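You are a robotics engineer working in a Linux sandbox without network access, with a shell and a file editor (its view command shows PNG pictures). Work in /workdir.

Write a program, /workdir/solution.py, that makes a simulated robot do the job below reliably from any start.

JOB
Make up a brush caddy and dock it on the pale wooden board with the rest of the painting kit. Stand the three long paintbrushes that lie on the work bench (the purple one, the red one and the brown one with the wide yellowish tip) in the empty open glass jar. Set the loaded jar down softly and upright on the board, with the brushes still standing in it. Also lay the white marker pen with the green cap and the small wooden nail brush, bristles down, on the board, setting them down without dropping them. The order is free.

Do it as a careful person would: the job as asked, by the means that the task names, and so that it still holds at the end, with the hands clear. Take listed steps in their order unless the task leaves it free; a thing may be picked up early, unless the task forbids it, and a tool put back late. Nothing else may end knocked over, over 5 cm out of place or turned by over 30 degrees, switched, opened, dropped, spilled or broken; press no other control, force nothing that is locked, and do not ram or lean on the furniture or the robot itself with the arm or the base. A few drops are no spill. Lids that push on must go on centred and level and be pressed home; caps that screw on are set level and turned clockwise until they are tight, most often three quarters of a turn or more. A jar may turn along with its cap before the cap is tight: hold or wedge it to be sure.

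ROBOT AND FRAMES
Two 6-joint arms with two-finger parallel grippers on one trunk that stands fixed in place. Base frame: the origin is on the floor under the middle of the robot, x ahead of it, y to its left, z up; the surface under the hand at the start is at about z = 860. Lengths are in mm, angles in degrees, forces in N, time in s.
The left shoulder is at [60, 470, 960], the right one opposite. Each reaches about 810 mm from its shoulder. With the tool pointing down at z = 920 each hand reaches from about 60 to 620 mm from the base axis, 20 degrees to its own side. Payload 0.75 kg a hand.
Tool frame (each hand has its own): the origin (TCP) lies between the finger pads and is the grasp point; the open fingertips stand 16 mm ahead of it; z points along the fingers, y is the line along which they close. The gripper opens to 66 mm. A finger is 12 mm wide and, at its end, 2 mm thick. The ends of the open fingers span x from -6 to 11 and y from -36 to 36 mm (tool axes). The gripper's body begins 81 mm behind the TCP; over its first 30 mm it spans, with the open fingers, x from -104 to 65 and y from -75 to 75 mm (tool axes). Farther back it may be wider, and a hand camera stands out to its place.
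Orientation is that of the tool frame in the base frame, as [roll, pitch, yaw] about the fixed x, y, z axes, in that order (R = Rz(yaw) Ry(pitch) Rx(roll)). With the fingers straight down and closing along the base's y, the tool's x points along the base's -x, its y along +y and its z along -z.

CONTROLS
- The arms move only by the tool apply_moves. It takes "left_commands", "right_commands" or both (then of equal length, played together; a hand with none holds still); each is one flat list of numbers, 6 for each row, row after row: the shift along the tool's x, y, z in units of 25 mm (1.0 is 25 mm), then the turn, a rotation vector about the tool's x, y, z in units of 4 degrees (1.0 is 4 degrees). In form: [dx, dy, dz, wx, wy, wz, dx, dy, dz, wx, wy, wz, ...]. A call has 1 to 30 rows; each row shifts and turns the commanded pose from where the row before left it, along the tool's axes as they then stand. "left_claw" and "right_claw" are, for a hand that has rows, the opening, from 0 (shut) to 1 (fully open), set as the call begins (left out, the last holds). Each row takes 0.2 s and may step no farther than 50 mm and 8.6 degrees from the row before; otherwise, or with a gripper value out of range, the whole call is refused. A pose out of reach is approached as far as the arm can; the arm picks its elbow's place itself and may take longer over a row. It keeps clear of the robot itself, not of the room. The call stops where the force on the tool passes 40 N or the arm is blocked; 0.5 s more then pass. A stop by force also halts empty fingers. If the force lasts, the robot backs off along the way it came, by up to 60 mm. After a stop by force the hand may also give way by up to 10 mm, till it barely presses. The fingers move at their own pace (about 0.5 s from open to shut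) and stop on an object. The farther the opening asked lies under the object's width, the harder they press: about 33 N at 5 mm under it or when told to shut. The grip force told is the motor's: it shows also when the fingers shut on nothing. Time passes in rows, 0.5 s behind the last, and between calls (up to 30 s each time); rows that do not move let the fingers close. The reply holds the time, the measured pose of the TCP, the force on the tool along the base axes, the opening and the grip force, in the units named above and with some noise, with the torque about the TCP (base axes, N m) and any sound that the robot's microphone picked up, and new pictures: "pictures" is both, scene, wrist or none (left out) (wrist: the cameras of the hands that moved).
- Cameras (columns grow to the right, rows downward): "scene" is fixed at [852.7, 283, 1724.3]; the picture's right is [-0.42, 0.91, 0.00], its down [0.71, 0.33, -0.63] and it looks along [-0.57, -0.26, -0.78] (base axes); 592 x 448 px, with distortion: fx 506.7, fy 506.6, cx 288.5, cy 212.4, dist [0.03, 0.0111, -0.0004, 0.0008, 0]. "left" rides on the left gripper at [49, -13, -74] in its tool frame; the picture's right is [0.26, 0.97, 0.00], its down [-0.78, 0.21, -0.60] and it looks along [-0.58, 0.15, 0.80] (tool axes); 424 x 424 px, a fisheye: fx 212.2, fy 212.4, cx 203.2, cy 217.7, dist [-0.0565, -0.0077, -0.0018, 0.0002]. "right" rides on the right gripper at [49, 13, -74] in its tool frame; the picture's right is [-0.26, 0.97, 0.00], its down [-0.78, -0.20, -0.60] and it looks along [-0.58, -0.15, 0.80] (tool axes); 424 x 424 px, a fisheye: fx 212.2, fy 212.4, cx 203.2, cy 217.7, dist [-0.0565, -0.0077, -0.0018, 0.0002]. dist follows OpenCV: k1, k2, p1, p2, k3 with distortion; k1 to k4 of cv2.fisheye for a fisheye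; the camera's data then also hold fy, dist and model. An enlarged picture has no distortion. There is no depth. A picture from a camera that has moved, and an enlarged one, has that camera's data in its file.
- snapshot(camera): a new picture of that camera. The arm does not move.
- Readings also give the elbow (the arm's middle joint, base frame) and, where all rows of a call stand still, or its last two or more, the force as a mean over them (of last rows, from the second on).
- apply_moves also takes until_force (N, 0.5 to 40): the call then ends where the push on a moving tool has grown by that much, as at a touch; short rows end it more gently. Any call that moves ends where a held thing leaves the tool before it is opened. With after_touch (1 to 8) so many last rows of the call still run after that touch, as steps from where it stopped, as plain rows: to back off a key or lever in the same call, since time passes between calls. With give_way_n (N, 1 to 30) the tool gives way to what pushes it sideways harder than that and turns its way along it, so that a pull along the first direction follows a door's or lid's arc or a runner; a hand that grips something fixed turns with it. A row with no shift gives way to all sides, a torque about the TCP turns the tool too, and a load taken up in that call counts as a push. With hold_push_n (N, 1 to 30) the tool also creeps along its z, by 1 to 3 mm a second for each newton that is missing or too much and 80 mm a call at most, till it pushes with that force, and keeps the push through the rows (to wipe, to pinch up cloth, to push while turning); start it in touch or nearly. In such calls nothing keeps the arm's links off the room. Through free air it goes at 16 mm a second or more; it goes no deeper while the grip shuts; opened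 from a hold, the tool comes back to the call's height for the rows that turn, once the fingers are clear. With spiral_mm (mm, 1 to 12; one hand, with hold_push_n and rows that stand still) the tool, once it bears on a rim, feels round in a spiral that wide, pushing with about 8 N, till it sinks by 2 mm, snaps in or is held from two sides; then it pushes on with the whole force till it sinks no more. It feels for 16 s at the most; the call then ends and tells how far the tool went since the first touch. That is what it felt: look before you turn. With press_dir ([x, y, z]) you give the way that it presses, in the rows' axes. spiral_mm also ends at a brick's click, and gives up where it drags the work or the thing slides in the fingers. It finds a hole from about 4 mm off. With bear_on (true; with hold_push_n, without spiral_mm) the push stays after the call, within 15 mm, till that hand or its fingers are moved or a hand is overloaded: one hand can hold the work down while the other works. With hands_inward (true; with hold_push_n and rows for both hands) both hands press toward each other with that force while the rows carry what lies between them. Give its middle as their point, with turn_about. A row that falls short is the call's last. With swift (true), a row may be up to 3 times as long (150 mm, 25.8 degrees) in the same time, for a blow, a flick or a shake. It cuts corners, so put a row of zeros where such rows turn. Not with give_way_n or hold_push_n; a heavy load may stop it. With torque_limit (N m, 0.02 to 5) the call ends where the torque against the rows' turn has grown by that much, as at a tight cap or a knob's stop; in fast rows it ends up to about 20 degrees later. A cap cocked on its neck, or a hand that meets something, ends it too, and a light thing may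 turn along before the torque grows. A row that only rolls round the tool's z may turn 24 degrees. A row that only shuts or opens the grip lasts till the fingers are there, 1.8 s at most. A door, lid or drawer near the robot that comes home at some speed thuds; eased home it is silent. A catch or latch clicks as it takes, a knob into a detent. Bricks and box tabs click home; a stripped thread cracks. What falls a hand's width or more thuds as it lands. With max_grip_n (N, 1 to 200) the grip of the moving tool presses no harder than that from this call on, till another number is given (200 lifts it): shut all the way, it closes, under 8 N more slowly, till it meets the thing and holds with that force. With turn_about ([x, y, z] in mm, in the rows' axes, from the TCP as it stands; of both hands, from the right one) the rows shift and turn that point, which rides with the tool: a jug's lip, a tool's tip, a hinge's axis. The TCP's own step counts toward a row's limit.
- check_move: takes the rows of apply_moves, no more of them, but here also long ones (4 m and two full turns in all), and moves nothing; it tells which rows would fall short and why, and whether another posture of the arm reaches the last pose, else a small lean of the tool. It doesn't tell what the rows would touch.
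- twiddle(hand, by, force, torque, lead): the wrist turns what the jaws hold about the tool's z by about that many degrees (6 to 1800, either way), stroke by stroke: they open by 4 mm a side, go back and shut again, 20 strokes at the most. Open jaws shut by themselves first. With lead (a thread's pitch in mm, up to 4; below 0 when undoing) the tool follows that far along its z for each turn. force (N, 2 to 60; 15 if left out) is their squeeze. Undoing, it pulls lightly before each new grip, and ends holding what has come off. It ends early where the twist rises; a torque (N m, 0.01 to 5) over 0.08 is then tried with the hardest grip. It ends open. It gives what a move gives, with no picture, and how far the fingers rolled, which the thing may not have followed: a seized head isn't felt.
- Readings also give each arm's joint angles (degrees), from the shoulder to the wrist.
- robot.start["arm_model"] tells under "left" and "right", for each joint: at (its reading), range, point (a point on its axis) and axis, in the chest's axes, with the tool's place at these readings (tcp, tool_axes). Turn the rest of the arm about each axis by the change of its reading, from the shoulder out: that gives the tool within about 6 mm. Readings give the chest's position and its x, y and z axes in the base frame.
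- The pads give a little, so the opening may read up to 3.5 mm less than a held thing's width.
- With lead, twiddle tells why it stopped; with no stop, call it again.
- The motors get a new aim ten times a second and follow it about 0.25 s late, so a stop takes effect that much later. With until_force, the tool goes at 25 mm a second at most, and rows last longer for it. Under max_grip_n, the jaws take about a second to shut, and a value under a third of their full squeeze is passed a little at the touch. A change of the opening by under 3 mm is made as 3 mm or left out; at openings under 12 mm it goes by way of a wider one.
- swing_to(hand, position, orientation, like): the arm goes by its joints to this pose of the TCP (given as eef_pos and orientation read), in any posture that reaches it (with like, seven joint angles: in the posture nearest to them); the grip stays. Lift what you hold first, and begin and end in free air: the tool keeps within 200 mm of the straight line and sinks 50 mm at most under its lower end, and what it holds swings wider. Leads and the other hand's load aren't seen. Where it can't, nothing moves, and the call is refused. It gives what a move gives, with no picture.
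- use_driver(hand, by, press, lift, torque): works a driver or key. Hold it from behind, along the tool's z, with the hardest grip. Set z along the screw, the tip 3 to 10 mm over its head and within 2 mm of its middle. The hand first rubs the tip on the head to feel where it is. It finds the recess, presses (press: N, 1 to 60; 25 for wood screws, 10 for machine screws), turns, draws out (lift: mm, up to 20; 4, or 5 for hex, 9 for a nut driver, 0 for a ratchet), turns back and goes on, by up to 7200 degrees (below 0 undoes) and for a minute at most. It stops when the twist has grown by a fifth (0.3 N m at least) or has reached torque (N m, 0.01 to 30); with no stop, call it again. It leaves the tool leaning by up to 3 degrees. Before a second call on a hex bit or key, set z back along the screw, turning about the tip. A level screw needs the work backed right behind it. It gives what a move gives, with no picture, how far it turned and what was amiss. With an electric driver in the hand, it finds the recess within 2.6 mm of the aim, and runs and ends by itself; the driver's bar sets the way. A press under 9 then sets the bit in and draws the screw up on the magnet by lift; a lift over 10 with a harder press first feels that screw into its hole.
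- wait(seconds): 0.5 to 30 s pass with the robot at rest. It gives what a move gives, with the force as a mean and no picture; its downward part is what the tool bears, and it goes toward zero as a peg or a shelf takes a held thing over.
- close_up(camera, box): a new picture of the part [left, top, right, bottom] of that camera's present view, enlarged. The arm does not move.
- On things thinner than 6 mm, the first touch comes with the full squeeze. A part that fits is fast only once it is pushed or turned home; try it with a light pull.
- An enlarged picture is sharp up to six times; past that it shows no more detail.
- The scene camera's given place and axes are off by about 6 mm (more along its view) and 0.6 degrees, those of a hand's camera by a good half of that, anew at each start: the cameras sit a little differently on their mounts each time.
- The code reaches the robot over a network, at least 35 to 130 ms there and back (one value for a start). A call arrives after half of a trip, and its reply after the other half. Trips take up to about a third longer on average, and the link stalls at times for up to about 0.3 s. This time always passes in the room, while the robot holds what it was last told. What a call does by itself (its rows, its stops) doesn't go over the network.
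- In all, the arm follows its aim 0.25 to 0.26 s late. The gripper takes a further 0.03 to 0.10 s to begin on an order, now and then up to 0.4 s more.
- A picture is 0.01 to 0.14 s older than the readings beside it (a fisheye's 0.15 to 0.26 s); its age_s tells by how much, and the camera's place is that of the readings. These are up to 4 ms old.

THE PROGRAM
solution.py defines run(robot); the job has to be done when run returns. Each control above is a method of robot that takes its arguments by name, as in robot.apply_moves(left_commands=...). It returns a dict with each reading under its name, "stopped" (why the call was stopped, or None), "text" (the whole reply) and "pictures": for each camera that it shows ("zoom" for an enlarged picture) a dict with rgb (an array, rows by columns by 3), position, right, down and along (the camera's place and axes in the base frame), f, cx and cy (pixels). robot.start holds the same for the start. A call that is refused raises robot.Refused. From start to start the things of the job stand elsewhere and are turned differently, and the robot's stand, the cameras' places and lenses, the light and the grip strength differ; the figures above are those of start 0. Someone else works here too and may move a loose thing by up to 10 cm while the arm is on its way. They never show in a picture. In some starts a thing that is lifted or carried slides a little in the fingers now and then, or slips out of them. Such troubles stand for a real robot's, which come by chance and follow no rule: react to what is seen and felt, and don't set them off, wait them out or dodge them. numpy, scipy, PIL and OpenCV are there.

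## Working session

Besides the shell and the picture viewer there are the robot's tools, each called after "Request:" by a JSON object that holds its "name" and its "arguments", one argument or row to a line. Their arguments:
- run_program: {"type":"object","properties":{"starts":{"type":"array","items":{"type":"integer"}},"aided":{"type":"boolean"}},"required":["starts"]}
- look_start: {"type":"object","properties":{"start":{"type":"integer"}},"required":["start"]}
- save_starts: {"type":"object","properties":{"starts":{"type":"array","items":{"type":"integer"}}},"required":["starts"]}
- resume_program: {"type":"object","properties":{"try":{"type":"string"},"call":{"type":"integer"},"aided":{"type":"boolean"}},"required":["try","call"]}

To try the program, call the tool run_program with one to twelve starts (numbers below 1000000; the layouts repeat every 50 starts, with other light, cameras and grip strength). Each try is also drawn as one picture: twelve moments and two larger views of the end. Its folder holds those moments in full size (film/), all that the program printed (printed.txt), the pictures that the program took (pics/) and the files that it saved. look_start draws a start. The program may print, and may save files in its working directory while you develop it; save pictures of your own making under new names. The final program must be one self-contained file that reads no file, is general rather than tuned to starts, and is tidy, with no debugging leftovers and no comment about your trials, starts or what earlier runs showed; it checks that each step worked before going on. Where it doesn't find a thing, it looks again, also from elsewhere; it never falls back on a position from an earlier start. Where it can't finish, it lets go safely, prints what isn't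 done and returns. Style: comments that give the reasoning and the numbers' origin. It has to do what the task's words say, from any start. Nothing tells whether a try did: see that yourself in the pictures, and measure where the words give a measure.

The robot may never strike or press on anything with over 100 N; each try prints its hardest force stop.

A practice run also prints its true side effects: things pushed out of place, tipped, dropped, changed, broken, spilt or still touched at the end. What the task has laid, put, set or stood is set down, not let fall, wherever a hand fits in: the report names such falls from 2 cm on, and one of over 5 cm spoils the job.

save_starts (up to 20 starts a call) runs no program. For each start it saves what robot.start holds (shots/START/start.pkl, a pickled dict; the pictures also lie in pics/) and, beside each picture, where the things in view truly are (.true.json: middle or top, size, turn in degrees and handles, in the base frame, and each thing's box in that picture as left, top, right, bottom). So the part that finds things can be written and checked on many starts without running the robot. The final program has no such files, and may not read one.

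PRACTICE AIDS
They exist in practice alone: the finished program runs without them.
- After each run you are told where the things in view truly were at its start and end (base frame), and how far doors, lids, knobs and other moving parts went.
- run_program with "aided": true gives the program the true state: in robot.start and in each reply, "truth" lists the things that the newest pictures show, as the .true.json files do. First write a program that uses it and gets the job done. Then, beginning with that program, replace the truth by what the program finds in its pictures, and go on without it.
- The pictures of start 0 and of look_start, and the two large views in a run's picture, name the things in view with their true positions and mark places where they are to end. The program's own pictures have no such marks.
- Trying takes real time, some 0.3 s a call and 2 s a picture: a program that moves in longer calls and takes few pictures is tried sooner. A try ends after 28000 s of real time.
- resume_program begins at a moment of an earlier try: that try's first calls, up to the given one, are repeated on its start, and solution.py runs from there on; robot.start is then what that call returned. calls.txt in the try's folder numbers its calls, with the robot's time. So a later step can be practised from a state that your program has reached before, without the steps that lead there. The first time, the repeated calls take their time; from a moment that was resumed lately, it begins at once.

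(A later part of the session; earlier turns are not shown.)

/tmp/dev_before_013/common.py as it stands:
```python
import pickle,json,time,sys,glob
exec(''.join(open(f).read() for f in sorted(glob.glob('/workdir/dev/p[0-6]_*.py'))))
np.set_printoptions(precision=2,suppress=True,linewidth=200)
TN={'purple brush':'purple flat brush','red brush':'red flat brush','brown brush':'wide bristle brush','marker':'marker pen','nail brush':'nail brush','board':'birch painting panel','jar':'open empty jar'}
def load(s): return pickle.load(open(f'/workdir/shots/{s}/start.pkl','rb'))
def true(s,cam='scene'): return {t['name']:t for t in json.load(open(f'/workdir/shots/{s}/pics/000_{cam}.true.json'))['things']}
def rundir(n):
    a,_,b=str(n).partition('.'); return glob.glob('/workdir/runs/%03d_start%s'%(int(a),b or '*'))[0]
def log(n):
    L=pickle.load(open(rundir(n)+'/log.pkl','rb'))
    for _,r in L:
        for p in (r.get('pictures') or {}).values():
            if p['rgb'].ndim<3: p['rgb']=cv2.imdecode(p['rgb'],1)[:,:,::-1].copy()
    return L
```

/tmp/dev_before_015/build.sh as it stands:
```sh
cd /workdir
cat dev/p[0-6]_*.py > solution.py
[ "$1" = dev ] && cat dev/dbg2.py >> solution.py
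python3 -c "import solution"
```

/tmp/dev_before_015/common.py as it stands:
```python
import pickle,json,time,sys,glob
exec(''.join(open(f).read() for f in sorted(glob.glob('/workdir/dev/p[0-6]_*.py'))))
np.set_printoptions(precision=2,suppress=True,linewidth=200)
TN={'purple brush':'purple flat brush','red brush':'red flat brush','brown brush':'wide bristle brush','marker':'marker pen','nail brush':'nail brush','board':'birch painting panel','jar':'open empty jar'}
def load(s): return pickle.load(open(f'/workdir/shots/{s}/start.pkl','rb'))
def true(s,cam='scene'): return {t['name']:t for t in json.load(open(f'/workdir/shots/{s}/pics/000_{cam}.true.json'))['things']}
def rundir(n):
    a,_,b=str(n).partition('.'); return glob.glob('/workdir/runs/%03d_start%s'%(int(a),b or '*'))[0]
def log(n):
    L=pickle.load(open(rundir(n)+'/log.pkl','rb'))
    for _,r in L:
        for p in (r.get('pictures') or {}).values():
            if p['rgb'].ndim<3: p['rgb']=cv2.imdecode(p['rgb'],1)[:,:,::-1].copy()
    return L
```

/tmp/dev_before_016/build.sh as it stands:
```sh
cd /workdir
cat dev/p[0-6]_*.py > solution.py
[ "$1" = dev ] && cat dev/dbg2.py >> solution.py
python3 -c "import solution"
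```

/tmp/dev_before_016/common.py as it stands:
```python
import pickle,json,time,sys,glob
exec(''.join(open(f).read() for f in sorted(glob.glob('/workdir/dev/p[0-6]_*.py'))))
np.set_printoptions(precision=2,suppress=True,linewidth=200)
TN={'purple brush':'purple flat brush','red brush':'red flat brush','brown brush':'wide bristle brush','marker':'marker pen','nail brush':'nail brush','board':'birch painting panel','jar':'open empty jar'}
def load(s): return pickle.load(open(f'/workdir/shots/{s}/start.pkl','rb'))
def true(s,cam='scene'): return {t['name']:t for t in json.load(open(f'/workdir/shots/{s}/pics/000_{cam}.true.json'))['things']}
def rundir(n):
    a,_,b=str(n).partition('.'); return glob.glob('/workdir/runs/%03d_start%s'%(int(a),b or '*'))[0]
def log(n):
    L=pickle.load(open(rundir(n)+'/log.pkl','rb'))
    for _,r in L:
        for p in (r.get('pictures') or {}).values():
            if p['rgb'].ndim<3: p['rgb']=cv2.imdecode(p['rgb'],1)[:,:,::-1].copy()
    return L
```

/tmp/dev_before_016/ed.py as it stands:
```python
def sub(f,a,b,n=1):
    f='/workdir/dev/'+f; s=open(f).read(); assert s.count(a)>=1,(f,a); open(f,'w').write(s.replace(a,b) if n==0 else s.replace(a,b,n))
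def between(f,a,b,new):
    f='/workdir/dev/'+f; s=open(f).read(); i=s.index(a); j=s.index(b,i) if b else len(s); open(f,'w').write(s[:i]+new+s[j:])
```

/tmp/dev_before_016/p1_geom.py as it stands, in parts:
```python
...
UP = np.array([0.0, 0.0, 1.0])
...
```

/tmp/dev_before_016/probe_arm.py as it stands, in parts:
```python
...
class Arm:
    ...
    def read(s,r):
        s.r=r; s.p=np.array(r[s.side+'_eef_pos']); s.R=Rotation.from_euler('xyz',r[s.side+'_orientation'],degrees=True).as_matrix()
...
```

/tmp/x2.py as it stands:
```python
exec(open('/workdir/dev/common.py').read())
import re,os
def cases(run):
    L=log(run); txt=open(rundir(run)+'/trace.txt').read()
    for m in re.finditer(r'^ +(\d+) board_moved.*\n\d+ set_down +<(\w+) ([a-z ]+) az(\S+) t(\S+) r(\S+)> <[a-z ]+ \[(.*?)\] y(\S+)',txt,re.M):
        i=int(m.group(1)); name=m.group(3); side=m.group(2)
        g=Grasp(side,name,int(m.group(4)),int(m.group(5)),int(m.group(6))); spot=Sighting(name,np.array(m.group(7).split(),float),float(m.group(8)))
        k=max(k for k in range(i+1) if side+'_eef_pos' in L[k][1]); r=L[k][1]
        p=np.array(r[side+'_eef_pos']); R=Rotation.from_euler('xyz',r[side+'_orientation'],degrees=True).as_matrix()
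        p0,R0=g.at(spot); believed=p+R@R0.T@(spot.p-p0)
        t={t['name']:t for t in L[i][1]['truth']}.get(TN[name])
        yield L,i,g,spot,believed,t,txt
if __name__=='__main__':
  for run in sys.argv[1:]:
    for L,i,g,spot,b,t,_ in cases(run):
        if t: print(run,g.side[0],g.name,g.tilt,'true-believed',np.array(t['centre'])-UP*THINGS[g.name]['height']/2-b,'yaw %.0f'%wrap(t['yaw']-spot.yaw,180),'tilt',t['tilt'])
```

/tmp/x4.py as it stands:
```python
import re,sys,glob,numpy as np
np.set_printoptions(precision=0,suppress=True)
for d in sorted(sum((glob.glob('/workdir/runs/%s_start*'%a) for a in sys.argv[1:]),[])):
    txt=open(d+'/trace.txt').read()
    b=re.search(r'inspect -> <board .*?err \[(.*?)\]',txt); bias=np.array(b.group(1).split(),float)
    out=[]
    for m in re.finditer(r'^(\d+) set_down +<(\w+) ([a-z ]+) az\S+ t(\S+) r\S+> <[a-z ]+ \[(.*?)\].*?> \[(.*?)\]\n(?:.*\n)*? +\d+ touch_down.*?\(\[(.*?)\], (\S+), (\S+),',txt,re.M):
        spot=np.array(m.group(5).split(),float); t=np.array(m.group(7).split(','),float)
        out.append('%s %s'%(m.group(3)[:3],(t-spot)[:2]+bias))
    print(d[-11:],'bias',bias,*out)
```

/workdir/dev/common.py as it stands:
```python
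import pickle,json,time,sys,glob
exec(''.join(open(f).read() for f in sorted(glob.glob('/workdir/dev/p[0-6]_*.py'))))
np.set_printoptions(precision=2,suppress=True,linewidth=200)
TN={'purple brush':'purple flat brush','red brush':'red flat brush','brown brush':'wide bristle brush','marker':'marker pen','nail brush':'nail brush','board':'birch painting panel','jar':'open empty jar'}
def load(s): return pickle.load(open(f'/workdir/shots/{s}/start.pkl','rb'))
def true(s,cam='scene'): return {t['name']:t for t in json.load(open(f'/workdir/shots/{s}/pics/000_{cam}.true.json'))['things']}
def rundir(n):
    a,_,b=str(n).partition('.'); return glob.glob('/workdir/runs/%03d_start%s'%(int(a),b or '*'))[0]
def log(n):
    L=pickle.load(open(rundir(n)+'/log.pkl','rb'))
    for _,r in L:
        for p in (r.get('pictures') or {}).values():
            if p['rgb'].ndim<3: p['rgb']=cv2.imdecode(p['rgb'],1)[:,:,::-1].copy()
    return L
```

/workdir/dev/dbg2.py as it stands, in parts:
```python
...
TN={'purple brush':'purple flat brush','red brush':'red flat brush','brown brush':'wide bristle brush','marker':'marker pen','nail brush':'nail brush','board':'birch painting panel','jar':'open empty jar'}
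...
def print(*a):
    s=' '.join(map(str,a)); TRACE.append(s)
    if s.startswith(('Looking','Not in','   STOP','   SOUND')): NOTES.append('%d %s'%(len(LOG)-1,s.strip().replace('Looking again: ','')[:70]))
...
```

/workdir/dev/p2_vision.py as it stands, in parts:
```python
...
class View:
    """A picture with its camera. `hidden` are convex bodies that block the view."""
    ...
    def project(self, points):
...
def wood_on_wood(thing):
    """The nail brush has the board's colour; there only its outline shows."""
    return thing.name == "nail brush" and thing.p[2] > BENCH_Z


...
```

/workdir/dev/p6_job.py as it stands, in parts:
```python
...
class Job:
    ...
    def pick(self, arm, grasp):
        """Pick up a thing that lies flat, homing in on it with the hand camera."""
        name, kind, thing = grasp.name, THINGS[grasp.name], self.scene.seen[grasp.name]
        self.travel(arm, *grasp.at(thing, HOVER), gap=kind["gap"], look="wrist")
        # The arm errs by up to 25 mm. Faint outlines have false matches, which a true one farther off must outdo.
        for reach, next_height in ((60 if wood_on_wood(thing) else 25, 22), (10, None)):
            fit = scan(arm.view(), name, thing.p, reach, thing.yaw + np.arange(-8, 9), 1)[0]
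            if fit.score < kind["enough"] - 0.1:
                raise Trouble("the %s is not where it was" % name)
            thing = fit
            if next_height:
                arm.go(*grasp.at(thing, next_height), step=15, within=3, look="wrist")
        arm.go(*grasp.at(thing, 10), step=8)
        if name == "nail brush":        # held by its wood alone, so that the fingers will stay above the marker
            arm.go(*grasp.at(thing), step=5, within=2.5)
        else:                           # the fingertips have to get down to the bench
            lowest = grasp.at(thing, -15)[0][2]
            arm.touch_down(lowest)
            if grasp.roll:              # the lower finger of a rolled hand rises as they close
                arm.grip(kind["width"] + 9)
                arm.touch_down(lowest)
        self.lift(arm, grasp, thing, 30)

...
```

```bash
cd /workdir && cat > /tmp/e2.py <<'E'
exec(open('/workdir/dev/ed.py').read())
sub('p6_job.py','''        for reach, next_height in ((60 if wood_on_wood(thing) else 25, 22), (10, None)):
''','''        for reach, next_height in zip((60, 10) if wood_on_wood(thing) else (25, 25), (22, None)):
''')
E
python3 /tmp/e2.py && sh dev/build.sh dev
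```

```text
(no output)
```

Request:
{"name": "run_program", "arguments": {
  "starts": [14,16,18,19,20,21,22,23],
  "aided": true
}}

```text
start 14: the program ran to its end; ended at 297 s after 187 calls; force stops 0; side effects: none; picture: runs/016_start14/film.png
truly, at the start (base frame, mm): purple flat brush middle [431.0, 308.0, 865.0], turned 120.0 degrees; open empty jar middle [531.0, 97.0, 903.0], turned -40.0 degrees; red flat brush middle [350.0, 220.0, 865.0], turned -90.0 degrees; wide bristle brush middle [496.0, -259.0, 865.0], turned -100.0 degrees; birch painting panel middle [324.0, -35.0, 869.0], turned -103.0 degrees; marker pen middle [290.0, 229.0, 869.0], turned -72.0 degrees; nail brush middle [343.0, -224.0, 877.0], turned 94.0 degrees; red-stained jar lid middle [597.0, -37.0, 865.0], turned 90.0 degrees; red pigment jar middle [632.0, -133.0, 917.0], turned -90.0 degrees
truly, at the end (base frame, mm): purple flat brush middle [378.0, 2.0, 973.0], turned -3.0 degrees; open empty jar middle [355.0, 4.0, 921.0], turned -41.0 degrees; red flat brush middle [374.0, 12.0, 968.0], turned 4.0 degrees; wide bristle brush middle [372.0, -9.0, 971.0], turned -12.0 degrees; birch painting panel middle [325.0, -35.0, 869.0], turned -103.0 degrees; marker pen middle [286.0, -32.0, 887.0], turned -102.0 degrees; nail brush middle [338.0, -79.0, 895.0], turned -65.0 degrees; weighing dish middle [400.0, 540.0, 875.0], turned -90.0 degrees; mortar middle [386.0, 710.0, 905.0], turned -60.0 degrees; porcelain muller middle [535.0, 560.0, 911.0], turned -90.0 degrees; recipe card middle [330.0, -780.0, 860.0], its own corners [[288.0, -719.0, 860.0], [297.0, -846.0, 860.0], [372.0, -841.0, 860.0], [363.0, -714.0, 860.0]], 100% lying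 open; batch stamp middle [480.0, -720.0, 899.0], turned -90.0 degrees; granite grinding slab middle [615.0, 385.0, 870.0], turned -87.0 degrees
OK calls 188 cpu 30 inset [16, 3, 11] apart [14, 18, 10] |

start 16: the program ran to its end; ended at 296 s after 181 calls; force stops 0; side effects: none; picture: runs/016_start16/film.png
truly, at the start (base frame, mm): purple flat brush middle [465.0, 391.0, 865.0], turned -85.0 degrees; open empty jar middle [474.0, 17.0, 903.0], turned 165.0 degrees; red flat brush middle [348.0, 323.0, 865.0], turned -63.0 degrees; wide bristle brush middle [356.0, -148.0, 865.0], turned 0.0 degrees; birch painting panel middle [297.0, 55.0, 869.0], turned 100.0 degrees; marker pen middle [269.0, 347.0, 869.0], turned 89.0 degrees; nail brush middle [299.0, -199.0, 877.0], turned 179.0 degrees; red pigment jar middle [632.0, -83.0, 917.0], turned -90.0 degrees; red-stained jar lid middle [597.0, 12.0, 865.0], turned 90.0 degrees; lilac tissue middle [599.0, -203.0, 860.0], its own corners [[577.0, -126.0, 860.0], [526.0, -235.0, 860.0], [621.0, -279.0, 860.0], [672.0, -171.0, 860.0]], 100% lying open; pigment spoon middle [600.0, 275.0, 867.0], turned 5.0 degrees; pencil middle [621.0, -142.0, 863.0], turned 157.0 degrees; white tissue middle [597.0, -224.0, 861.0], its own corners [[568.0, -150.0, 861.0], [527.0, -262.0, 860.0], [625.0, -298.0, 860.0], [666.0, -186.0, 862.0]], 100% lying open
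truly, at the end (base frame, mm): purple flat brush middle [342.0, 40.0, 974.0], turned 10.0 degrees; open empty jar middle [323.0, 27.0, 921.0], turned 170.0 degrees; red flat brush middle [343.0, 30.0, 967.0], turned 2.0 degrees; wide bristle brush middle [343.0, 19.0, 970.0], turned -5.0 degrees; birch painting panel middle [292.0, 54.0, 869.0], turned 99.0 degrees; marker pen middle [252.0, 55.0, 887.0], turned 99.0 degrees; nail brush middle [310.0, 99.0, 895.0], turned -122.0 degrees; weighing dish middle [400.0, 590.0, 875.0], turned -90.0 degrees; pestle middle [357.0, 779.0, 954.0], turned -34.0 degrees; recipe card middle [330.0, -730.0, 860.0], its own corners [[288.0, -669.0, 860.0], [296.0, -796.0, 860.0], [372.0, -791.0, 860.0], [363.0, -664.0, 860.0]], 100% lying open; batch stamp middle [480.0, -670.0, 899.0], turned -90.0 degrees; mortar middle [386.0, 760.0, 905.0], turned -60.0 degrees; porcelain muller middle [535.0, 610.0, 911.0], turned -90.0 degrees; granite grinding slab middle [615.0, 435.0, 870.0], turned -87.0 degrees
truly, parts that move: right hot plate heat dial turns from 210 (shut) to 0 (open) degrees: 210 at the start, 210 to 210 on the way, 210 at the end
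OK calls 182 cpu 27 inset [15, 0, 5] apart [16, 24, 2] | ~95 purple fla [-72  48   0]; 95 the purple brush is not where it was

start 18: the program ran to its end; ended at 291 s after 179 calls; force stops 0; side effects: none; picture: runs/016_start18/film.png
truly, at the start (base frame, mm): purple flat brush middle [432.0, 239.0, 865.0], turned -90.0 degrees; open empty jar middle [526.0, 18.0, 903.0], turned -40.0 degrees; red flat brush middle [352.0, 273.0, 865.0], turned 77.0 degrees; wide bristle brush middle [439.0, -319.0, 865.0], turned -93.0 degrees; birch painting panel middle [341.0, -95.0, 869.0], turned -141.0 degrees; marker pen middle [325.0, 110.0, 869.0], turned -27.0 degrees; nail brush middle [299.0, -278.0, 877.0], turned -77.0 degrees; red-stained jar lid middle [597.0, -87.0, 865.0], turned 90.0 degrees; red pigment jar middle [632.0, -183.0, 917.0], turned -90.0 degrees; navy jar lid middle [634.0, 31.0, 865.0], turned -90.0 degrees; pigment spoon middle [600.0, 175.0, 867.0], turned 5.0 degrees
truly, at the end (base frame, mm): purple flat brush middle [414.0, -97.0, 973.0], turned -28.0 degrees; open empty jar middle [392.0, -87.0, 921.0], turned -67.0 degrees; red flat brush middle [413.0, -85.0, 968.0], turned -22.0 degrees; wide bristle brush middle [406.0, -104.0, 972.0], turned -22.0 degrees; birch painting panel middle [339.0, -92.0, 869.0], turned -141.0 degrees; marker pen middle [306.0, -64.0, 886.0], turned -137.0 degrees; nail brush middle [322.0, -134.0, 895.0], turned 78.0 degrees; weighing dish middle [400.0, 490.0, 875.0], turned -90.0 degrees; pestle middle [357.0, 679.0, 954.0], turned -34.0 degrees; mortar middle [386.0, 660.0, 905.0], turned -60.0 degrees; porcelain muller middle [535.0, 510.0, 911.0], turned -90.0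 degrees
truly, parts that move: right hot plate heat dial turns from 210 (shut) to 0 (open) degrees: 210 at the start, 210 to 210 on the way, 210 at the end
OK calls 180 cpu 25 inset [8, 4, 2] apart [15, 30, 13] |

start 19: the program ran to its end; ended at 303 s after 191 calls; force stops 0; side effects: none; picture: runs/016_start19/film.png
truly, at the start (base frame, mm): purple flat brush middle [385.0, 185.0, 865.0], turned 121.0 degrees; open empty jar middle [452.0, -59.0, 903.0], turned -167.0 degrees; red flat brush middle [298.0, 207.0, 865.0], turned 93.0 degrees; wide bristle brush middle [416.0, -301.0, 865.0], turned 77.0 degrees; birch painting panel middle [256.0, -48.0, 869.0], turned -73.0 degrees; marker pen middle [229.0, 199.0, 869.0], turned 109.0 degrees; nail brush middle [307.0, -359.0, 877.0], turned -167.0 degrees; red-stained jar lid middle [547.0, -88.0, 865.0], turned 90.0 degrees; red pigment jar middle [582.0, -183.0, 917.0], turned -90.0 degrees; pigment spoon middle [550.0, 175.0, 867.0], turned 5.0 degrees; navy jar lid middle [584.0, 31.0, 865.0], turned -90.0 degrees; violet pigment jar middle [620.0, -108.0, 917.0], turned -90.0 degrees; pencil middle [571.0, -242.0, 863.0], turned 157.0 degrees; lilac tissue middle [549.0, -303.0, 860.0], its own corners [[527.0, -226.0, 860.0], [476.0, -335.0, 860.0], [571.0, -379.0, 860.0], [622.0, -271.0, 860.0]], 100% lying open; white tissue middle [547.0, -324.0, 861.0], its own corners [[518.0, -250.0, 861.0], [477.0, -362.0, 860.0], [575.0, -398.0, 860.0], [616.0, -286.0, 862.0]], 100% lying open
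truly, at the end (base frame, mm): purple flat brush middle [316.0, -90.0, 973.0], turned -16.0 degrees; open empty jar middle [292.0, -86.0, 921.0], turned -165.0 degrees; red flat brush middle [313.0, -79.0, 969.0], turned -11.0 degrees; wide bristle brush middle [309.0, -100.0, 970.0], turned -23.0 degrees; birch painting panel middle [257.0, -47.0, 869.0], turned -73.0 degrees; marker pen middle [219.0, -55.0, 887.0], turned 114.0 degrees; nail brush middle [265.0, -5.0, 895.0], turned 76.0 degrees; weighing dish middle [350.0, 490.0, 875.0], turned -90.0 degrees; mortar middle [336.0, 660.0, 905.0], turned -60.0 degrees; white tissue middle [547.0, -324.0, 861.0], its own corners [[518.0, -250.0, 861.0], [477.0, -362.0, 860.0], [575.0, -398.0, 860.0], [616.0, -286.0, 862.0]], 100% lying open; granite grinding slab middle [565.0, 335.0, 870.0], turned -87.0 degrees; lilac tissue middle [549.0, -303.0, 860.0], its own corners [[527.0, -226.0, 860.0], [476.0, -335.0, 860.0], [571.0, -379.0, 860.0], [622.0, -271.0, 860.0]], 100% lying open; batch stamp middle [430.0, -770.0, 899.0], turned -90.0 degrees
truly, parts that move: right hot plate heat dial turns from 210 (shut) to 0 (open) degrees: 210 at the start, 210 to 210 on the way, 210 at the end
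OK calls 192 cpu 26 inset [9, 6, 9] apart [14, 10, 8] |

start 20: the program ran to its end; ended at 332 s after 220 calls; force stops 0; side effects: none; picture: runs/016_start20/film.png
truly, at the start (base frame, mm): purple flat brush middle [481.0, 146.0, 865.0], turned -83.0 degrees; open empty jar middle [548.0, -59.0, 903.0], turned 22.0 degrees; red flat brush middle [434.0, 188.0, 865.0], turned 89.0 degrees; wide bristle brush middle [441.0, -309.0, 865.0], turned 13.0 degrees; birch painting panel middle [392.0, -86.0, 869.0], turned 90.0 degrees; marker pen middle [335.0, 200.0, 869.0], turned 139.0 degrees; nail brush middle [333.0, -389.0, 877.0], turned 21.0 degrees; red pigment jar middle [682.0, -183.0, 917.0], turned -90.0 degrees; red-stained jar lid middle [647.0, -88.0, 865.0], turned 90.0 degrees
truly, at the end (base frame, mm): purple flat brush middle [439.0, -42.0, 975.0], turned -14.0 degrees; open empty jar middle [416.0, -47.0, 921.0], turned 16.0 degrees; red flat brush middle [428.0, -46.0, 972.0], turned -19.0 degrees; wide bristle brush middle [437.0, -53.0, 969.0], turned -13.0 degrees; birch painting panel middle [393.0, -85.0, 869.0], turned 90.0 degrees; marker pen middle [354.0, -85.0, 887.0], turned -89.0 degrees; nail brush middle [418.0, -126.0, 895.0], turned -57.0 degrees; porcelain muller middle [585.0, 510.0, 911.0], turned -90.0 degrees
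truly, parts that move: right hot plate heat dial turns from 210 (shut) to 0 (open) degrees: 210 at the start, 210 to 210 on the way, 210 at the end
OK calls 221 cpu 27 inset [15, 3, 9] apart [18, 20, 2] | 91 tip at [ 4.  1. 23.]

start 21: the program ran to its end; ended at 283 s after 174 calls; force stops 0; side effects: none; picture: runs/016_start21/film.png
truly, at the start (base frame, mm): purple flat brush middle [440.0, 220.0, 865.0], turned -90.0 degrees; open empty jar middle [467.0, -24.0, 903.0], turned -92.0 degrees; red flat brush middle [320.0, 314.0, 865.0], turned 17.0 degrees; wide bristle brush middle [491.0, -353.0, 865.0], turned 104.0 degrees; birch painting panel middle [314.0, -16.0, 869.0], turned 87.0 degrees; marker pen middle [320.0, 127.0, 869.0], turned 20.0 degrees; nail brush middle [346.0, -343.0, 877.0], turned 29.0 degrees; red-stained jar lid middle [597.0, -37.0, 865.0], turned 90.0 degrees; red pigment jar middle [632.0, -133.0, 917.0], turned -90.0 degrees
truly, at the end (base frame, mm): purple flat brush middle [365.0, 18.0, 973.0], turned -23.0 degrees; open empty jar middle [343.0, 25.0, 921.0], turned -91.0 degrees; red flat brush middle [364.0, 29.0, 968.0], turned -18.0 degrees; wide bristle brush middle [357.0, 10.0, 970.0], turned -28.0 degrees; birch painting panel middle [315.0, -17.0, 869.0], turned 87.0 degrees; marker pen middle [273.0, -18.0, 887.0], turned 89.0 degrees; nail brush middle [337.0, -62.0, 895.0], turned -59.0 degrees; weighing dish middle [400.0, 540.0, 875.0], turned -90.0 degrees; recipe card middle [330.0, -780.0, 860.0], its own corners [[288.0, -719.0, 860.0], [297.0, -846.0, 860.0], [372.0, -841.0, 860.0], [363.0, -714.0, 860.0]], 100% lying open; granite grinding slab middle [615.0,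 385.0, 870.0], turned -87.0 degrees
OK calls 175 cpu 23 inset [11, 1, 6] apart [20, 27, 12] | ~89 purple fla [ 13 -59   0]

start 22: the program ran to its end; ended at 296 s after 180 calls; force stops 0; side effects: none; picture: runs/016_start22/film.png
truly, at the start (base frame, mm): purple flat brush middle [377.0, 280.0, 865.0], turned 76.0 degrees; open empty jar middle [442.0, -33.0, 903.0], turned 154.0 degrees; red flat brush middle [300.0, 170.0, 865.0], turned -90.0 degrees; wide bristle brush middle [403.0, -381.0, 865.0], turned 71.0 degrees; birch painting panel middle [285.0, -69.0, 869.0], turned 86.0 degrees; marker pen middle [251.0, 113.0, 869.0], turned 72.0 degrees; nail brush middle [304.0, -264.0, 877.0], turned 80.0 degrees; pigment spoon middle [550.0, 175.0, 867.0], turned 5.0 degrees; red-stained jar lid middle [547.0, -88.0, 865.0], turned 90.0 degrees; red pigment jar middle [582.0, -183.0, 917.0], turned -90.0 degrees; navy jar lid middle [584.0, 31.0, 865.0], turned -90.0 degrees; violet pigment jar middle [620.0, -108.0, 917.0], turned -90.0 degrees; pencil middle [571.0, -242.0, 863.0], turned 157.0 degrees; lilac tissue middle [549.0, -303.0, 860.0], its own corners [[527.0, -226.0, 860.0], [476.0, -335.0, 860.0], [571.0, -379.0, 860.0], [622.0, -271.0, 860.0]], 100% lying open
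truly, at the end (base frame, mm): purple flat brush middle [330.0, -18.0, 973.0], turned 4.0 degrees; open empty jar middle [308.0, -24.0, 921.0], turned 154.0 degrees; red flat brush middle [319.0, -24.0, 973.0], turned -1.0 degrees; wide bristle brush middle [328.0, -31.0, 970.0], turned -6.0 degrees; birch painting panel middle [286.0, -69.0, 869.0], turned 86.0 degrees; marker pen middle [242.0, -66.0, 887.0], turned -93.0 degrees; nail brush middle [305.0, -114.0, 895.0], turned -63.0 degrees; weighing dish middle [350.0, 490.0, 875.0], turned -90.0 degrees; granite grinding slab middle [565.0, 335.0, 870.0], turned -87.0 degrees; white tissue middle [547.0, -324.0, 861.0], its own corners [[518.0, -250.0, 861.0], [477.0, -362.0, 860.0], [575.0, -398.0, 860.0], [616.0, -286.0, 862.0]], 100% lying open; lilac tissue middle [549.0, -303.0, 860.0], its own corners [[527.0, -226.0, 860.0], [476.0, -335.0, 860.0], [571.0, -379.0, 860.0], [622.0, -271.0, 860.0]], 100% lying open; dish of linseed oil middle [595.0, 515.0, 875.0], turned -90.0 degrees
truly, parts that move: right hot plate heat dial turns from 210 (shut) to 0 (open) degrees: 210 at the start, 210 to 210 on the way, 210 at the end
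OK calls 181 cpu 29 inset [10, 1, 10] apart [21, 21, 13] | ~41 nail brush [-58  -9   0]; ~42 nail brush [-17  -3   0]; 44 the nail brush is not where it was

start 23: the program ran to its end; ended at 277 s after 181 calls; force stops 0; side effects: none; picture: runs/016_start23/film.png
truly, at the start (base frame, mm): purple flat brush middle [412.0, 310.0, 865.0], turned -80.0 degrees; open empty jar middle [417.0, -44.0, 903.0], turned -107.0 degrees; red flat brush middle [308.0, 248.0, 865.0], turned 68.0 degrees; wide bristle brush middle [410.0, -304.0, 865.0], turned 90.0 degrees; birch painting panel middle [262.0, -6.0, 869.0], turned -68.0 degrees; marker pen middle [218.0, 184.0, 869.0], turned -93.0 degrees; nail brush middle [352.0, -304.0, 877.0], turned -92.0 degrees; pigment spoon middle [550.0, 225.0, 867.0], turned 5.0 degrees; navy jar lid middle [584.0, 81.0, 865.0], turned -90.0 degrees; red pigment jar middle [582.0, -133.0, 917.0], turned -90.0 degrees; red-stained jar lid middle [547.0, -38.0, 865.0], turned 90.0 degrees; lilac tissue middle [549.0, -253.0, 860.0], its own corners [[527.0, -176.0, 860.0], [476.0, -285.0, 860.0], [571.0, -329.0, 860.0], [622.0, -221.0, 860.0]], 100% lying open; white tissue middle [547.0, -274.0, 861.0], its own corners [[518.0, -200.0, 861.0], [477.0, -312.0, 860.0], [575.0, -348.0, 860.0], [616.0, -236.0, 862.0]], 100% lying open; pencil middle [571.0, -192.0, 863.0], turned 157.0 degrees; granite grinding slab middle [565.0, 385.0, 870.0], turned -87.0 degrees; violet pigment jar middle [620.0, -58.0, 917.0], turned -90.0 degrees
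truly, at the end (base frame, mm): purple flat brush middle [323.0, -57.0, 972.0], turned -36.0 degrees; open empty jar middle [303.0, -45.0, 921.0], turned -121.0 degrees; red flat brush middle [324.0, -46.0, 968.0], turned -27.0 degrees; wide bristle brush middle [314.0, -64.0, 971.0], turned -38.0 degrees; birch painting panel middle [263.0, -6.0, 869.0], turned -68.0 degrees; marker pen middle [225.0, -16.0, 887.0], turned 109.0 degrees; nail brush middle [267.0, 45.0, 895.0], turned -109.0 degrees; weighing dish middle [350.0, 540.0, 875.0], turned -90.0 degrees; granite grinding slab middle [565.0, 385.0, 870.0], turned -87.0 degrees; recipe card middle [280.0, -780.0, 860.0], its own corners [[238.0, -719.0, 860.0], [246.0, -846.0, 860.0], [322.0, -841.0, 860.0], [313.0, -714.0, 860.0]], 100% lying open; white tissue middle [547.0, -274.0, 861.0], its own corners [[518.0, -200.0, 861.0], [477.0, -312.0, 860.0], [575.0, -348.0, 860.0], [616.0, -236.0, 862.0]], 100% lying open; dish of linseed oil middle [595.0, 565.0, 875.0], turned -90.0 degrees; lilac tissue middle [549.0, -253.0, 860.0], its own corners [[527.0, -176.0, 860.0], [476.0, -285.0, 860.0], [571.0, -329.0, 860.0], [622.0, -221.0, 860.0]], 100% lying open
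truly, parts that move: right hot plate heat dial turns from 210 (shut) to 0 (open) degrees: 210 at the start, 210 to 210 on the way, 210 at the end
OK calls 182 cpu 24 inset [13, 1, 5] apart [13, 23, 25] | 148 tip at [17.  8. 10.]
```

```bash
cd /workdir && python3 /tmp/x4.py 016; grep -h -A1 "fit_load" runs/016_*/trace.txt | grep fit_load | cut -c1-110; grep -E "~[0-9]+ (birch|nail|marker|open)" runs/016_*/trace.txt | cut -c9-150
```

```text
016_start14 bias [-3. -4.] mar [ 3. -3.] nai [-1.  1.] jar [-2. -1.] jar [-1. -2.]
016_start16 bias [-4. -1.] mar [-2.  2.] nai [ 2. -0.] jar [ 0. 12.]
016_start18 bias [-6. -4.] mar [-2. -3.] nai [-0.  1.] jar [  4. -10.]
016_start19 bias [ -8. -10.] mar [1. 4.] nai [1. 3.] nai [-0. -3.] jar [-1. -2.]
016_start20 bias [ 7. -4.] mar [ 2. -1.] nai [4. 1.] jar [-2.  0.] jar [ 1. -7.]
016_start21 bias [10. -4.] mar [-0. -2.] nai [ 4. -4.] jar [ 2. -4.]
016_start22 bias [-2. -2.] mar [-2. -1.] nai [ 0. -1.] jar [-1. -5.]
016_start23 bias [-9.  6.] mar [-1.  0.] nai [-1.  3.] jar [ 5. -6.]
  30 fit_load -> <marker [270.8 -41.2 902.3] y257 s0.44 err [-4.2 -2.2] -1> 
  54 fit_load -> <nail brush [336.5 -96.8 902.9] y-65 s0.77 err [-1.5 -4.8] -1> 
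  33 fit_load -> <marker [251.8  60.9 904.8] y100 s0.69 err [-2.2 -5.1] 0> 
  55 fit_load -> <nail brush [300.8 110.1 902.4] y422 s0.83 err [-6.2  1.1] 5> 
  33 fit_load -> <marker [298.6 -72.6 902.7] y219 s0.49 err [-3.4 -1.6] -4> 
  58 fit_load -> <nail brush [ 312.1 -145.5  902.1] y-103 s0.76 err [-4.9 -4.5] -1> 
  30 fit_load -> <marker [202.9 -79.4 904.9] y107 s0.54 err [ -9.1 -13.4] -6> 
  52 fit_load -> <nail brush [249.9 -27.8 906.3] y429 s0.57 err [ -9.1 -11.8] 4> 
  72 fit_load -> <nail brush [252.5  -3.9 902.9] y249 s0.52 err [-7.5 -6.9] -7> 
  32 fit_load -> <marker [ 363.  -104.6  900.7] y269 s0.65 err [ 6.  -4.6] -3> 
  57 fit_load -> <nail brush [ 421.9 -129.3  905.1] y-53 s0.67 err [ 3.9 -5.3] 4> 
  30 fit_load -> <marker [291.5 -22.6 901.3] y86 s0.77 err [ 8.5 -3.6] -2> 
  51 fit_load -> <nail brush [352.5 -67.4 902.4] y-56 s0.60 err [ 7.5 -0.4] 4> 
  31 fit_load -> <marker [242.1 -66.4 901.9] y267 s0.61 err [1.1 0.6] 0> 
  61 fit_load -> <nail brush [ 297.1 -118.8  902.2] y-55 s0.56 err [-0.9 -1.8] 7> 
  31 fit_load -> <marker [203.3  10.5 902. ] y111 s0.82 err [-7.7  4.5] 2> 
  53 fit_load -> <nail brush [253.2  50.3 901.1] y433 s0.80 err [-5.8  4.3] 0> 
_start16/trace.txt:   ~38 birch painting panel by [-5. -1.  0.] to [292.0, 54.0, 869.0] yaw 100.0 99.0 tilt 0
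_start16/trace.txt:   ~162 open empty jar by [3. 4. 0.] to [477.0, 21.0, 903.0] yaw 165.0 167.0 tilt 0
_start18/trace.txt:   ~25 marker pen by [3. 4. 0.] to [328.0, 114.0, 869.0] yaw -27.0 -28.0 tilt 3
_start18/trace.txt:   ~161 open empty jar by [ 4. -1.  0.] to [530.0, 17.0, 903.0] yaw -40.0 -45.0 tilt 0
_start18/trace.txt:   ~162 open empty jar by [ 1. -5.  0.] to [531.0, 12.0, 903.0] yaw -45.0 -45.0 tilt 0
_start20/trace.txt:   ~25 marker pen by [-4. -4.  0.] to [331.0, 196.0, 869.0] yaw 139.0 138.0 tilt 3
_start20/trace.txt:   ~125 open empty jar by [ 4. -2.  3.] to [552.0, -61.0, 906.0] yaw 22.0 22.0 tilt 6
_start20/trace.txt:   ~126 open empty jar by [-4.  2. -3.] to [548.0, -59.0, 903.0] yaw 22.0 22.0 tilt 0
_start20/trace.txt:   ~199 open empty jar by [ 5. -3.  0.] to [418.0, -42.0, 921.0] yaw 21.0 15.0 tilt 0
_start20/trace.txt:   ~200 open empty jar by [ 2. -4.  1.] to [420.0, -46.0, 922.0] yaw 15.0 16.0 tilt 2
_start21/trace.txt:   ~45 nail brush by [-2.  4.  0.] to [344.0, -339.0, 877.0] yaw 29.0 28.0 tilt 0
_start21/trace.txt:   ~116 open empty jar by [ 3. -2.  2.] to [470.0, -26.0, 905.0] yaw -92.0 -92.0 tilt 5
_start21/trace.txt:   ~118 open empty jar by [-3.  2. -2.] to [467.0, -24.0, 903.0] yaw -93.0 -93.0 tilt 0
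_start22/trace.txt:   ~41 nail brush by [-58.  -9.   0.] to [246.0, -273.0, 877.0] yaw 80.0 83.0 tilt 0
_start22/trace.txt:   ~42 nail brush by [-17.  -3.   0.] to [229.0, -276.0, 877.0] yaw 83.0 85.0 tilt 0
_start22/trace.txt:   ~54 nail brush by [ 4. -1.  0.] to [233.0, -277.0, 877.0] yaw 85.0 84.0 tilt 0
_start23/trace.txt:   ~25 marker pen by [ 7. -1.  0.] to [225.0, 183.0, 869.0] yaw -93.0 -94.0 tilt 6
_start23/trace.txt:   ~162 open empty jar by [ 7. -2.  0.] to [425.0, -45.0, 903.0] yaw -109.0 -121.0 tilt 0
_start23/trace.txt:   ~163 open empty jar by [ 0. -5.  1.] to [425.0, -50.0, 904.0] yaw -121.0 -121.0 tilt 1
```

```bash
cd /workdir && for s in 16 20; do echo == $s; grep -A22 "pick_jar" runs/016_start$s/trace.txt | grep -vE "has_fallen|flat brush|bristle" | cut -c1-170; done
```

```text
== 16
156 pick_jar   <right jar az190 t-45 r0>
  160 fit_fingers -> [-4.9  2.8  0. ] 0.82 
  160 fit_jar -> <jar [472.8  17.7 855.5] y0 s0.40 err [-1.2  0.7] 0> 
  160 fit_rim -> <jar [472.3  14.2 860. ] y0 s0.73 err [-1.7 -2.8] 0> 
   ~162 open empty jar by [3. 4. 0.] to [477.0, 21.0, 903.0] yaw 165.0 167.0 tilt 0
  166 lift -> None gap 54.3
167 bring_to_board   <right jar az190 t-45 r0> 
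  166 roomiest -> 15.28 <jar [318.8  11.5 878. ] y100 s0.00 err [-160.2  -13.5] 0> 
  171 board_moved -> False 
172 set_down   <right jar az190 t-45 r0> <jar [318.8  11.5 878. ] y0 s0.00 err [ -4.2 -11.5] 0> [ 0.5  3.5 -4.5]
  175 touch_down -> True z 962.8 gap 54.3 F [-0.6, 1.0, 6.3] ([323.0, 25.0, 922.0], 170.0, 3, [877.0, 967.0])
180 survey 
  181 inspect -> <jar [321.6  24.1 878. ] y0 s0.64 err [-1.4 -2.9] 0> 
== 20
131 pick_jar   <right jar az170 t-55 r0>
  135 fit_fingers -> [-2.1  5.6  0. ] 0.76 
  135 fit_jar -> <jar [557.7 -68.5 865.5] y0 s0.49 err [ 9.7 -9.5] 0> 
  135 fit_rim -> <jar [554.5 -62.4 860. ] y0 s0.66 err [ 6.5 -3.4] 0> 
  144 lift -> None gap 54.5
145 bring_to_board   <right jar az170 t-55 r0> 
  144 roomiest -> 12.92 <jar [421.8 -43.4 878. ] y89 s0.00 err [-127.2   14.6] 0> 
  149 board_moved -> False 
150 set_down   <right jar az170 t-55 r0> <jar [421.8 -43.4 878. ] y0 s0.00 err [ 6.8 -4.4] 0> [ 3.2 -6.1  5.5]
  153 touch_down -> True z 969.3 gap 54.5 F [-1.9, 0.3, 8.7] ([413.0, -39.0, 921.0], 22.0, 0, [878.0, 964.0])
158 survey 
  159 inspect -> <jar [421.1 -43.4 878. ] y0 s0.75 err [ 8.1 -4.4] 0> 
  159 in_the_way -> None 
160 pick   <left red brush az180 t15 r0>
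  160 scan -> <red brush [436.5 190.5 860. ] y87 s0.91 err [2.5 2.5] -2> 
  161 scan -> <red brush [435.5 191.5 860. ] y87 s0.90 err [1.5 3.5] -2> 
  164 touch_down -> True z 875.8 gap 33.8 F [0.6, 0.5, 8.9]
--
190 pick_jar   <left jar az170 t-55 r0>
  196 fit_fingers -> [ 3.5 -1.4  0. ] 0.33 
  196 fit_jar -> <jar [410.7 -44.3 876.1] y0 s0.50 err [-2.3 -5.3] 0> 
  196 fit_rim -> <jar [420.4 -43.4 878. ] y0 s0.71 err [ 7.4 -4.4] 0> 
   ~199 open empty jar by [ 5. -3.  0.] to [418.0, -42.0, 921.0] yaw 21.0 15.0 tilt 0
   ~200 open empty jar by [ 2. -4.  1.] to [420.0, -46.0, 922.0] yaw 15.0 16.0 tilt 2
  202 lift -> None gap 54.0
203 bring_to_board   <left jar az170 t-55 r0> 
  202 roomiest -> 12.92 <jar [421.8 -43.4 878. ] y89 s0.00 err [1.8 3.6] 0> 
  209 board_moved -> False 
210 set_down   <left jar az170 t-55 r0> <jar [421.8 -43.4 878. ] y0 s0.00 err [4.8 0.6] 0> [-10.4  -0.9  -1.9]
  213 touch_down -> True z 963.4 gap 54.0 F [-0.3, -4.4, 5.6] ([416.0, -46.0, 922.0], 16.0, 1, [878.0, 966.0])
218 survey 
  219 inspect -> <jar [423.2 -51.1 878. ] y0 s0.66 err [ 7.2 -4.1] 0> 
  220 inspect -> <marker [359.  -90.2 878. ] y270 s0.53 err [ 5.  -5.2] -1> 
```

```bash
cd /workdir && grep -B9 -A3 "~125 open" runs/016_start20/trace.txt | cut -c1-200; grep -B9 -A2 "~116 open" runs/016_start21/trace.txt | cut -c1-200;  grep -A12 "^53 set_down" runs/016_start19/trace.txt | cut -c1-170; grep -h "true tip" runs/01[56]_*/trace.txt | sed 's/.*rim//' | tr -d '[]' | python3 -c "
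import sys,numpy as np
a=np.loadtxt(sys.stdin); print(len(a),a.mean(0).round(1),a.std(0).round(1),a.min(0),a.max(0))"
```

```text
  108 gauging_spot -> [523.8  86.9 860. ] 
  115 touch_down -> True z 975.0 gap 8.2 F [-4.8, 4.0, 8.8] ([536.0, 83.0, 962.0], -8.0, 84, [859.0, 1066.0])
  116 gauge -> 6.57 
  121 fit_rim -> <jar [554.5 -63.1 860. ] y0 s0.71 err [ 6.5 -4.1] 0> 
  121 fit_tip -> [ 3.5 -5.6  0. ] 0.97 
  123 fit_rim -> <jar [555.2 -63.1 860. ] y0 s0.52 err [ 7.2 -4.1] 0> 
  123 fit_tip -> [-2.8 -0.7  0. ] 0.96 
  123 aim_at_jar ->  true tip rel rim [ 3.5  7.7 16.9]
124 lower_into_jar   
   ~125 open empty jar by [ 4. -2.  3.] to [552.0, -61.0, 906.0] yaw 22.0 22.0 tilt 6
   ~125 wide bristle brush by [ 7. -6.  0.] to [577.0, -65.0, 952.0] yaw 3.0 -3.0 tilt 55
   ~126 open empty jar by [-4.  2. -3.] to [548.0, -59.0, 903.0] yaw 22.0 22.0 tilt 0
   ~126 wide bristle brush by [-9. -2.  0.] to [568.0, -67.0, 952.0] yaw -3.0 -13.0 tilt 69
  98 gauging_spot -> [502.3 124.2 860. ] 
  105 touch_down -> True z 968.2 gap 8.4 F [2.6, -1.4, 8.3] ([512.0, 122.0, 962.0], 0.0, 81, [859.0, 1065.0])
  106 gauge -> 18.09 
  110 fit_rim -> <jar [472.3 -25.8 860. ] y0 s0.77 err [ 5.3 -1.8] 0> 
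  110 fit_tip -> [-3.5 -4.9  0. ] 0.95 
  114 fit_rim -> <jar [472.3 -26.5 860. ] y0 s0.55 err [ 5.3 -2.5] 0> 
  114 fit_tip -> [-2.8 -0.7  0. ] 0.87 
  114 aim_at_jar ->  true tip rel rim [-0.   7.3 13.4]
115 lower_into_jar   
   ~116 open empty jar by [ 3. -2.  2.] to [470.0, -26.0, 905.0] yaw -92.0 -92.0 tilt 5
   ~116 wide bristle brush by [ 5. -5.  0.] to [494.0, -33.0, 952.0] yaw -6.0 -11.0 tilt 56
   ~117 wide bristle brush by [ 0. -3.  0.] to [494.0, -36.0, 952.0] yaw -11.0 -20.0 tilt 65
53 set_down   <right nail brush az180 t0 r0> <nail brush [256.9 -11.7 878. ] y429 s0.00 err [-2.1  4.3] 4> [ 7. 16.  0.]
  56 touch_down -> True z 906.8 gap 35.1 F [4.8, 7.0, 12.5] ([266.0, 1.0, 895.0], -116.0, 1, [878.0, 912.0])
60 survey 
  61 inspect -> <nail brush [262.9   6.3 878. ] y424 s0.57 err [-3.1  5.3] 0> 
  61 in_the_way -> None 
62 pick   <left nail brush az0 t0 r0>
  62 scan -> <nail brush [267.9   2.3 878. ] y418 s0.57 err [1.9 1.3] -6> 
  63 scan -> <nail brush [267.9   7.3 878. ] y418 s0.52 err [1.9 6.3] -6> 
  67 lift -> None gap 35.1
68 bring_to_board   <left nail brush az0 t0 r0> 
  67 roomiest -> 14.99 <nail brush [256.9 -11.7 878. ] y249 s0.00 err [ -7.1 -13.7] 4> 
  71 board_moved -> False 
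  72 fit_load -> <nail brush [252.5  -3.9 902.9] y249 s0.52 err [-7.5 -6.9] -7> 
48 [-2.2  2.1 12.7] [4.4 6.8 2.7] [ -9.6 -11.4   8.2] [17.3 12.7 22.5]
```

```bash
cd /workdir && cat > /tmp/x5.py <<'E'
exec(open('/tmp/x2.py').read().split("if __name__")[0])
ims=[]
for run in sys.argv[1:]:
    for L,i,g,spot,b,t,txt in cases(run):
        if g.name!='jar' or not t: continue
        # pose at the grip
        k=max(k for k in range(i) if L[k][0]=='pick_jar' and L[k][1]['call'][1].get(g.side+'_claw')==0)
        def pose(r): return np.array(r[g.side+'_eef_pos']),Rotation.from_euler('xyz',r[g.side+'_orientation'],degrees=True).as_matrix()
        p0,R0=pose(L[k][1]); j=max(j for j in range(i+1) if g.side+'_eef_pos' in L[j][1]); p1,R1=pose(L[j][1])
        t0=[{t['name']:t for t in L[m][1].get('truth') or []}.get(TN['jar']) for m in range(k+1)]; t0=[a for a in t0 if a][-1]
        print(run,g.side[0],g.tilt,'true-believed',np.array(t['centre'])-UP*43-b,'rel z %.1f'%(t['centre'][2]-t0['centre'][2]-(p1[2]-p0[2])),'rel xy',(np.array(t['centre'])-t0['centre']-(p1-p0))[:2],'gap',L[j][1][g.side+'_finger_gap'])
        p=L[i][1]['pictures']['scene']; v=View(p); c=v.project(spot.p+UP*70).astype(int)
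        im=np.pad(p['rgb'],((50,50),(50,50),(0,0)))[c[1]:c[1]+100,c[0]:c[0]+100,::-1]
        ims.append(cv2.resize(im,None,fx=2.6,fy=2.6,interpolation=cv2.INTER_CUBIC))
while len(ims)%6: ims.append(ims[0]*0)
cv2.imwrite('/workdir/view/a.png',np.vstack([np.hstack(ims[i:i+6]) for i in range(0,len(ims),6)]))
E
python3 /tmp/x5.py 16.14 16.16 16.18 16.19 16.20 16.21 16.22 16.23 15.1 15.2 15.6 15.13 15.15 15.17
```

```text
16.14 l -45 true-believed [ -7.     5.26 -10.14] rel z -2.7 rel xy [-1.1  0. ] gap 55.2
16.14 l -45 true-believed [-6.9   4.29 -9.94] rel z 0.3 rel xy [-0.9 -0.6] gap 55.0
16.16 r -45 true-believed [3.37 6.37 1.94] rel z -2.1 rel xy [1.3 0.2] gap 54.3
16.18 l -55 true-believed [ 5.1   2.19 -4.71] rel z 1.0 rel xy [ 1.2 -4.4] gap 55.1
16.19 r -55 true-believed [ 6.9  -8.51 -3.49] rel z 0.4 rel xy [1.  0.9] gap 54.4
16.20 r -55 true-believed [-11.24   9.7   -5.49] rel z -1.8 rel xy [-1.   0.1] gap 54.5
16.20 l -55 true-believed [ 4.5  -0.42 -0.88] rel z -0.9 rel xy [-1.  -0.3] gap 54.0
16.21 l -45 true-believed [-7.41 -1.83 -0.56] rel z -1.4 rel xy [-1.2  0.1] gap 54.3
16.22 l -45 true-believed [-0.56  5.28 -6.97] rel z -1.1 rel xy [-1.4 -0.3] gap 55.2
16.23 l -45 true-believed [ 8.85  7.8  -6.53] rel z -0.7 rel xy [-0.2  0. ] gap 55.0
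15.1 r -55 true-believed [-0.62  6.07  7.01] rel z 0.8 rel xy [ 0.8 -0.6] gap 54.8
15.2 l -45 true-believed [6.05 1.97 1.61] rel z 1.9 rel xy [ 2.2 -0.2] gap 54.6
15.2 l -45 true-believed [9.28 0.47 0.55] rel z -0.1 rel xy [1.1 0.4] gap 53.8
15.6 l -55 true-believed [ 5.24 16.65 -7.36] rel z 0.0 rel xy [ 0.8 -1. ] gap 54.6
15.13 l -45 true-believed [ 0.08  0.28 -1.47] rel z -0.2 rel xy [0.2 0.8] gap 53.8
15.13 l -45 true-believed [ 2.47  0.44 -0.98] rel z -0.6 rel xy [-0.3  0.6] gap 53.8
15.15 l -55 true-believed [13.86  9.87  0.44] rel z 0.6 rel xy [1.2 1.3] gap 63.7
15.15 l -55 true-believed [12.1   9.9   0.19] rel z -0.5 rel xy [-0.5 -0.6] gap 63.0
15.17 l -45 true-believed [-2.95  2.71 -5.57] rel z -1.7 rel xy [-1.4 -1.5] gap 55.3
15.17 l -45 true-believed [-2.73  3.26 -5.85] rel z 0.3 rel xy [-0.3 -1.1] gap 54.4
```

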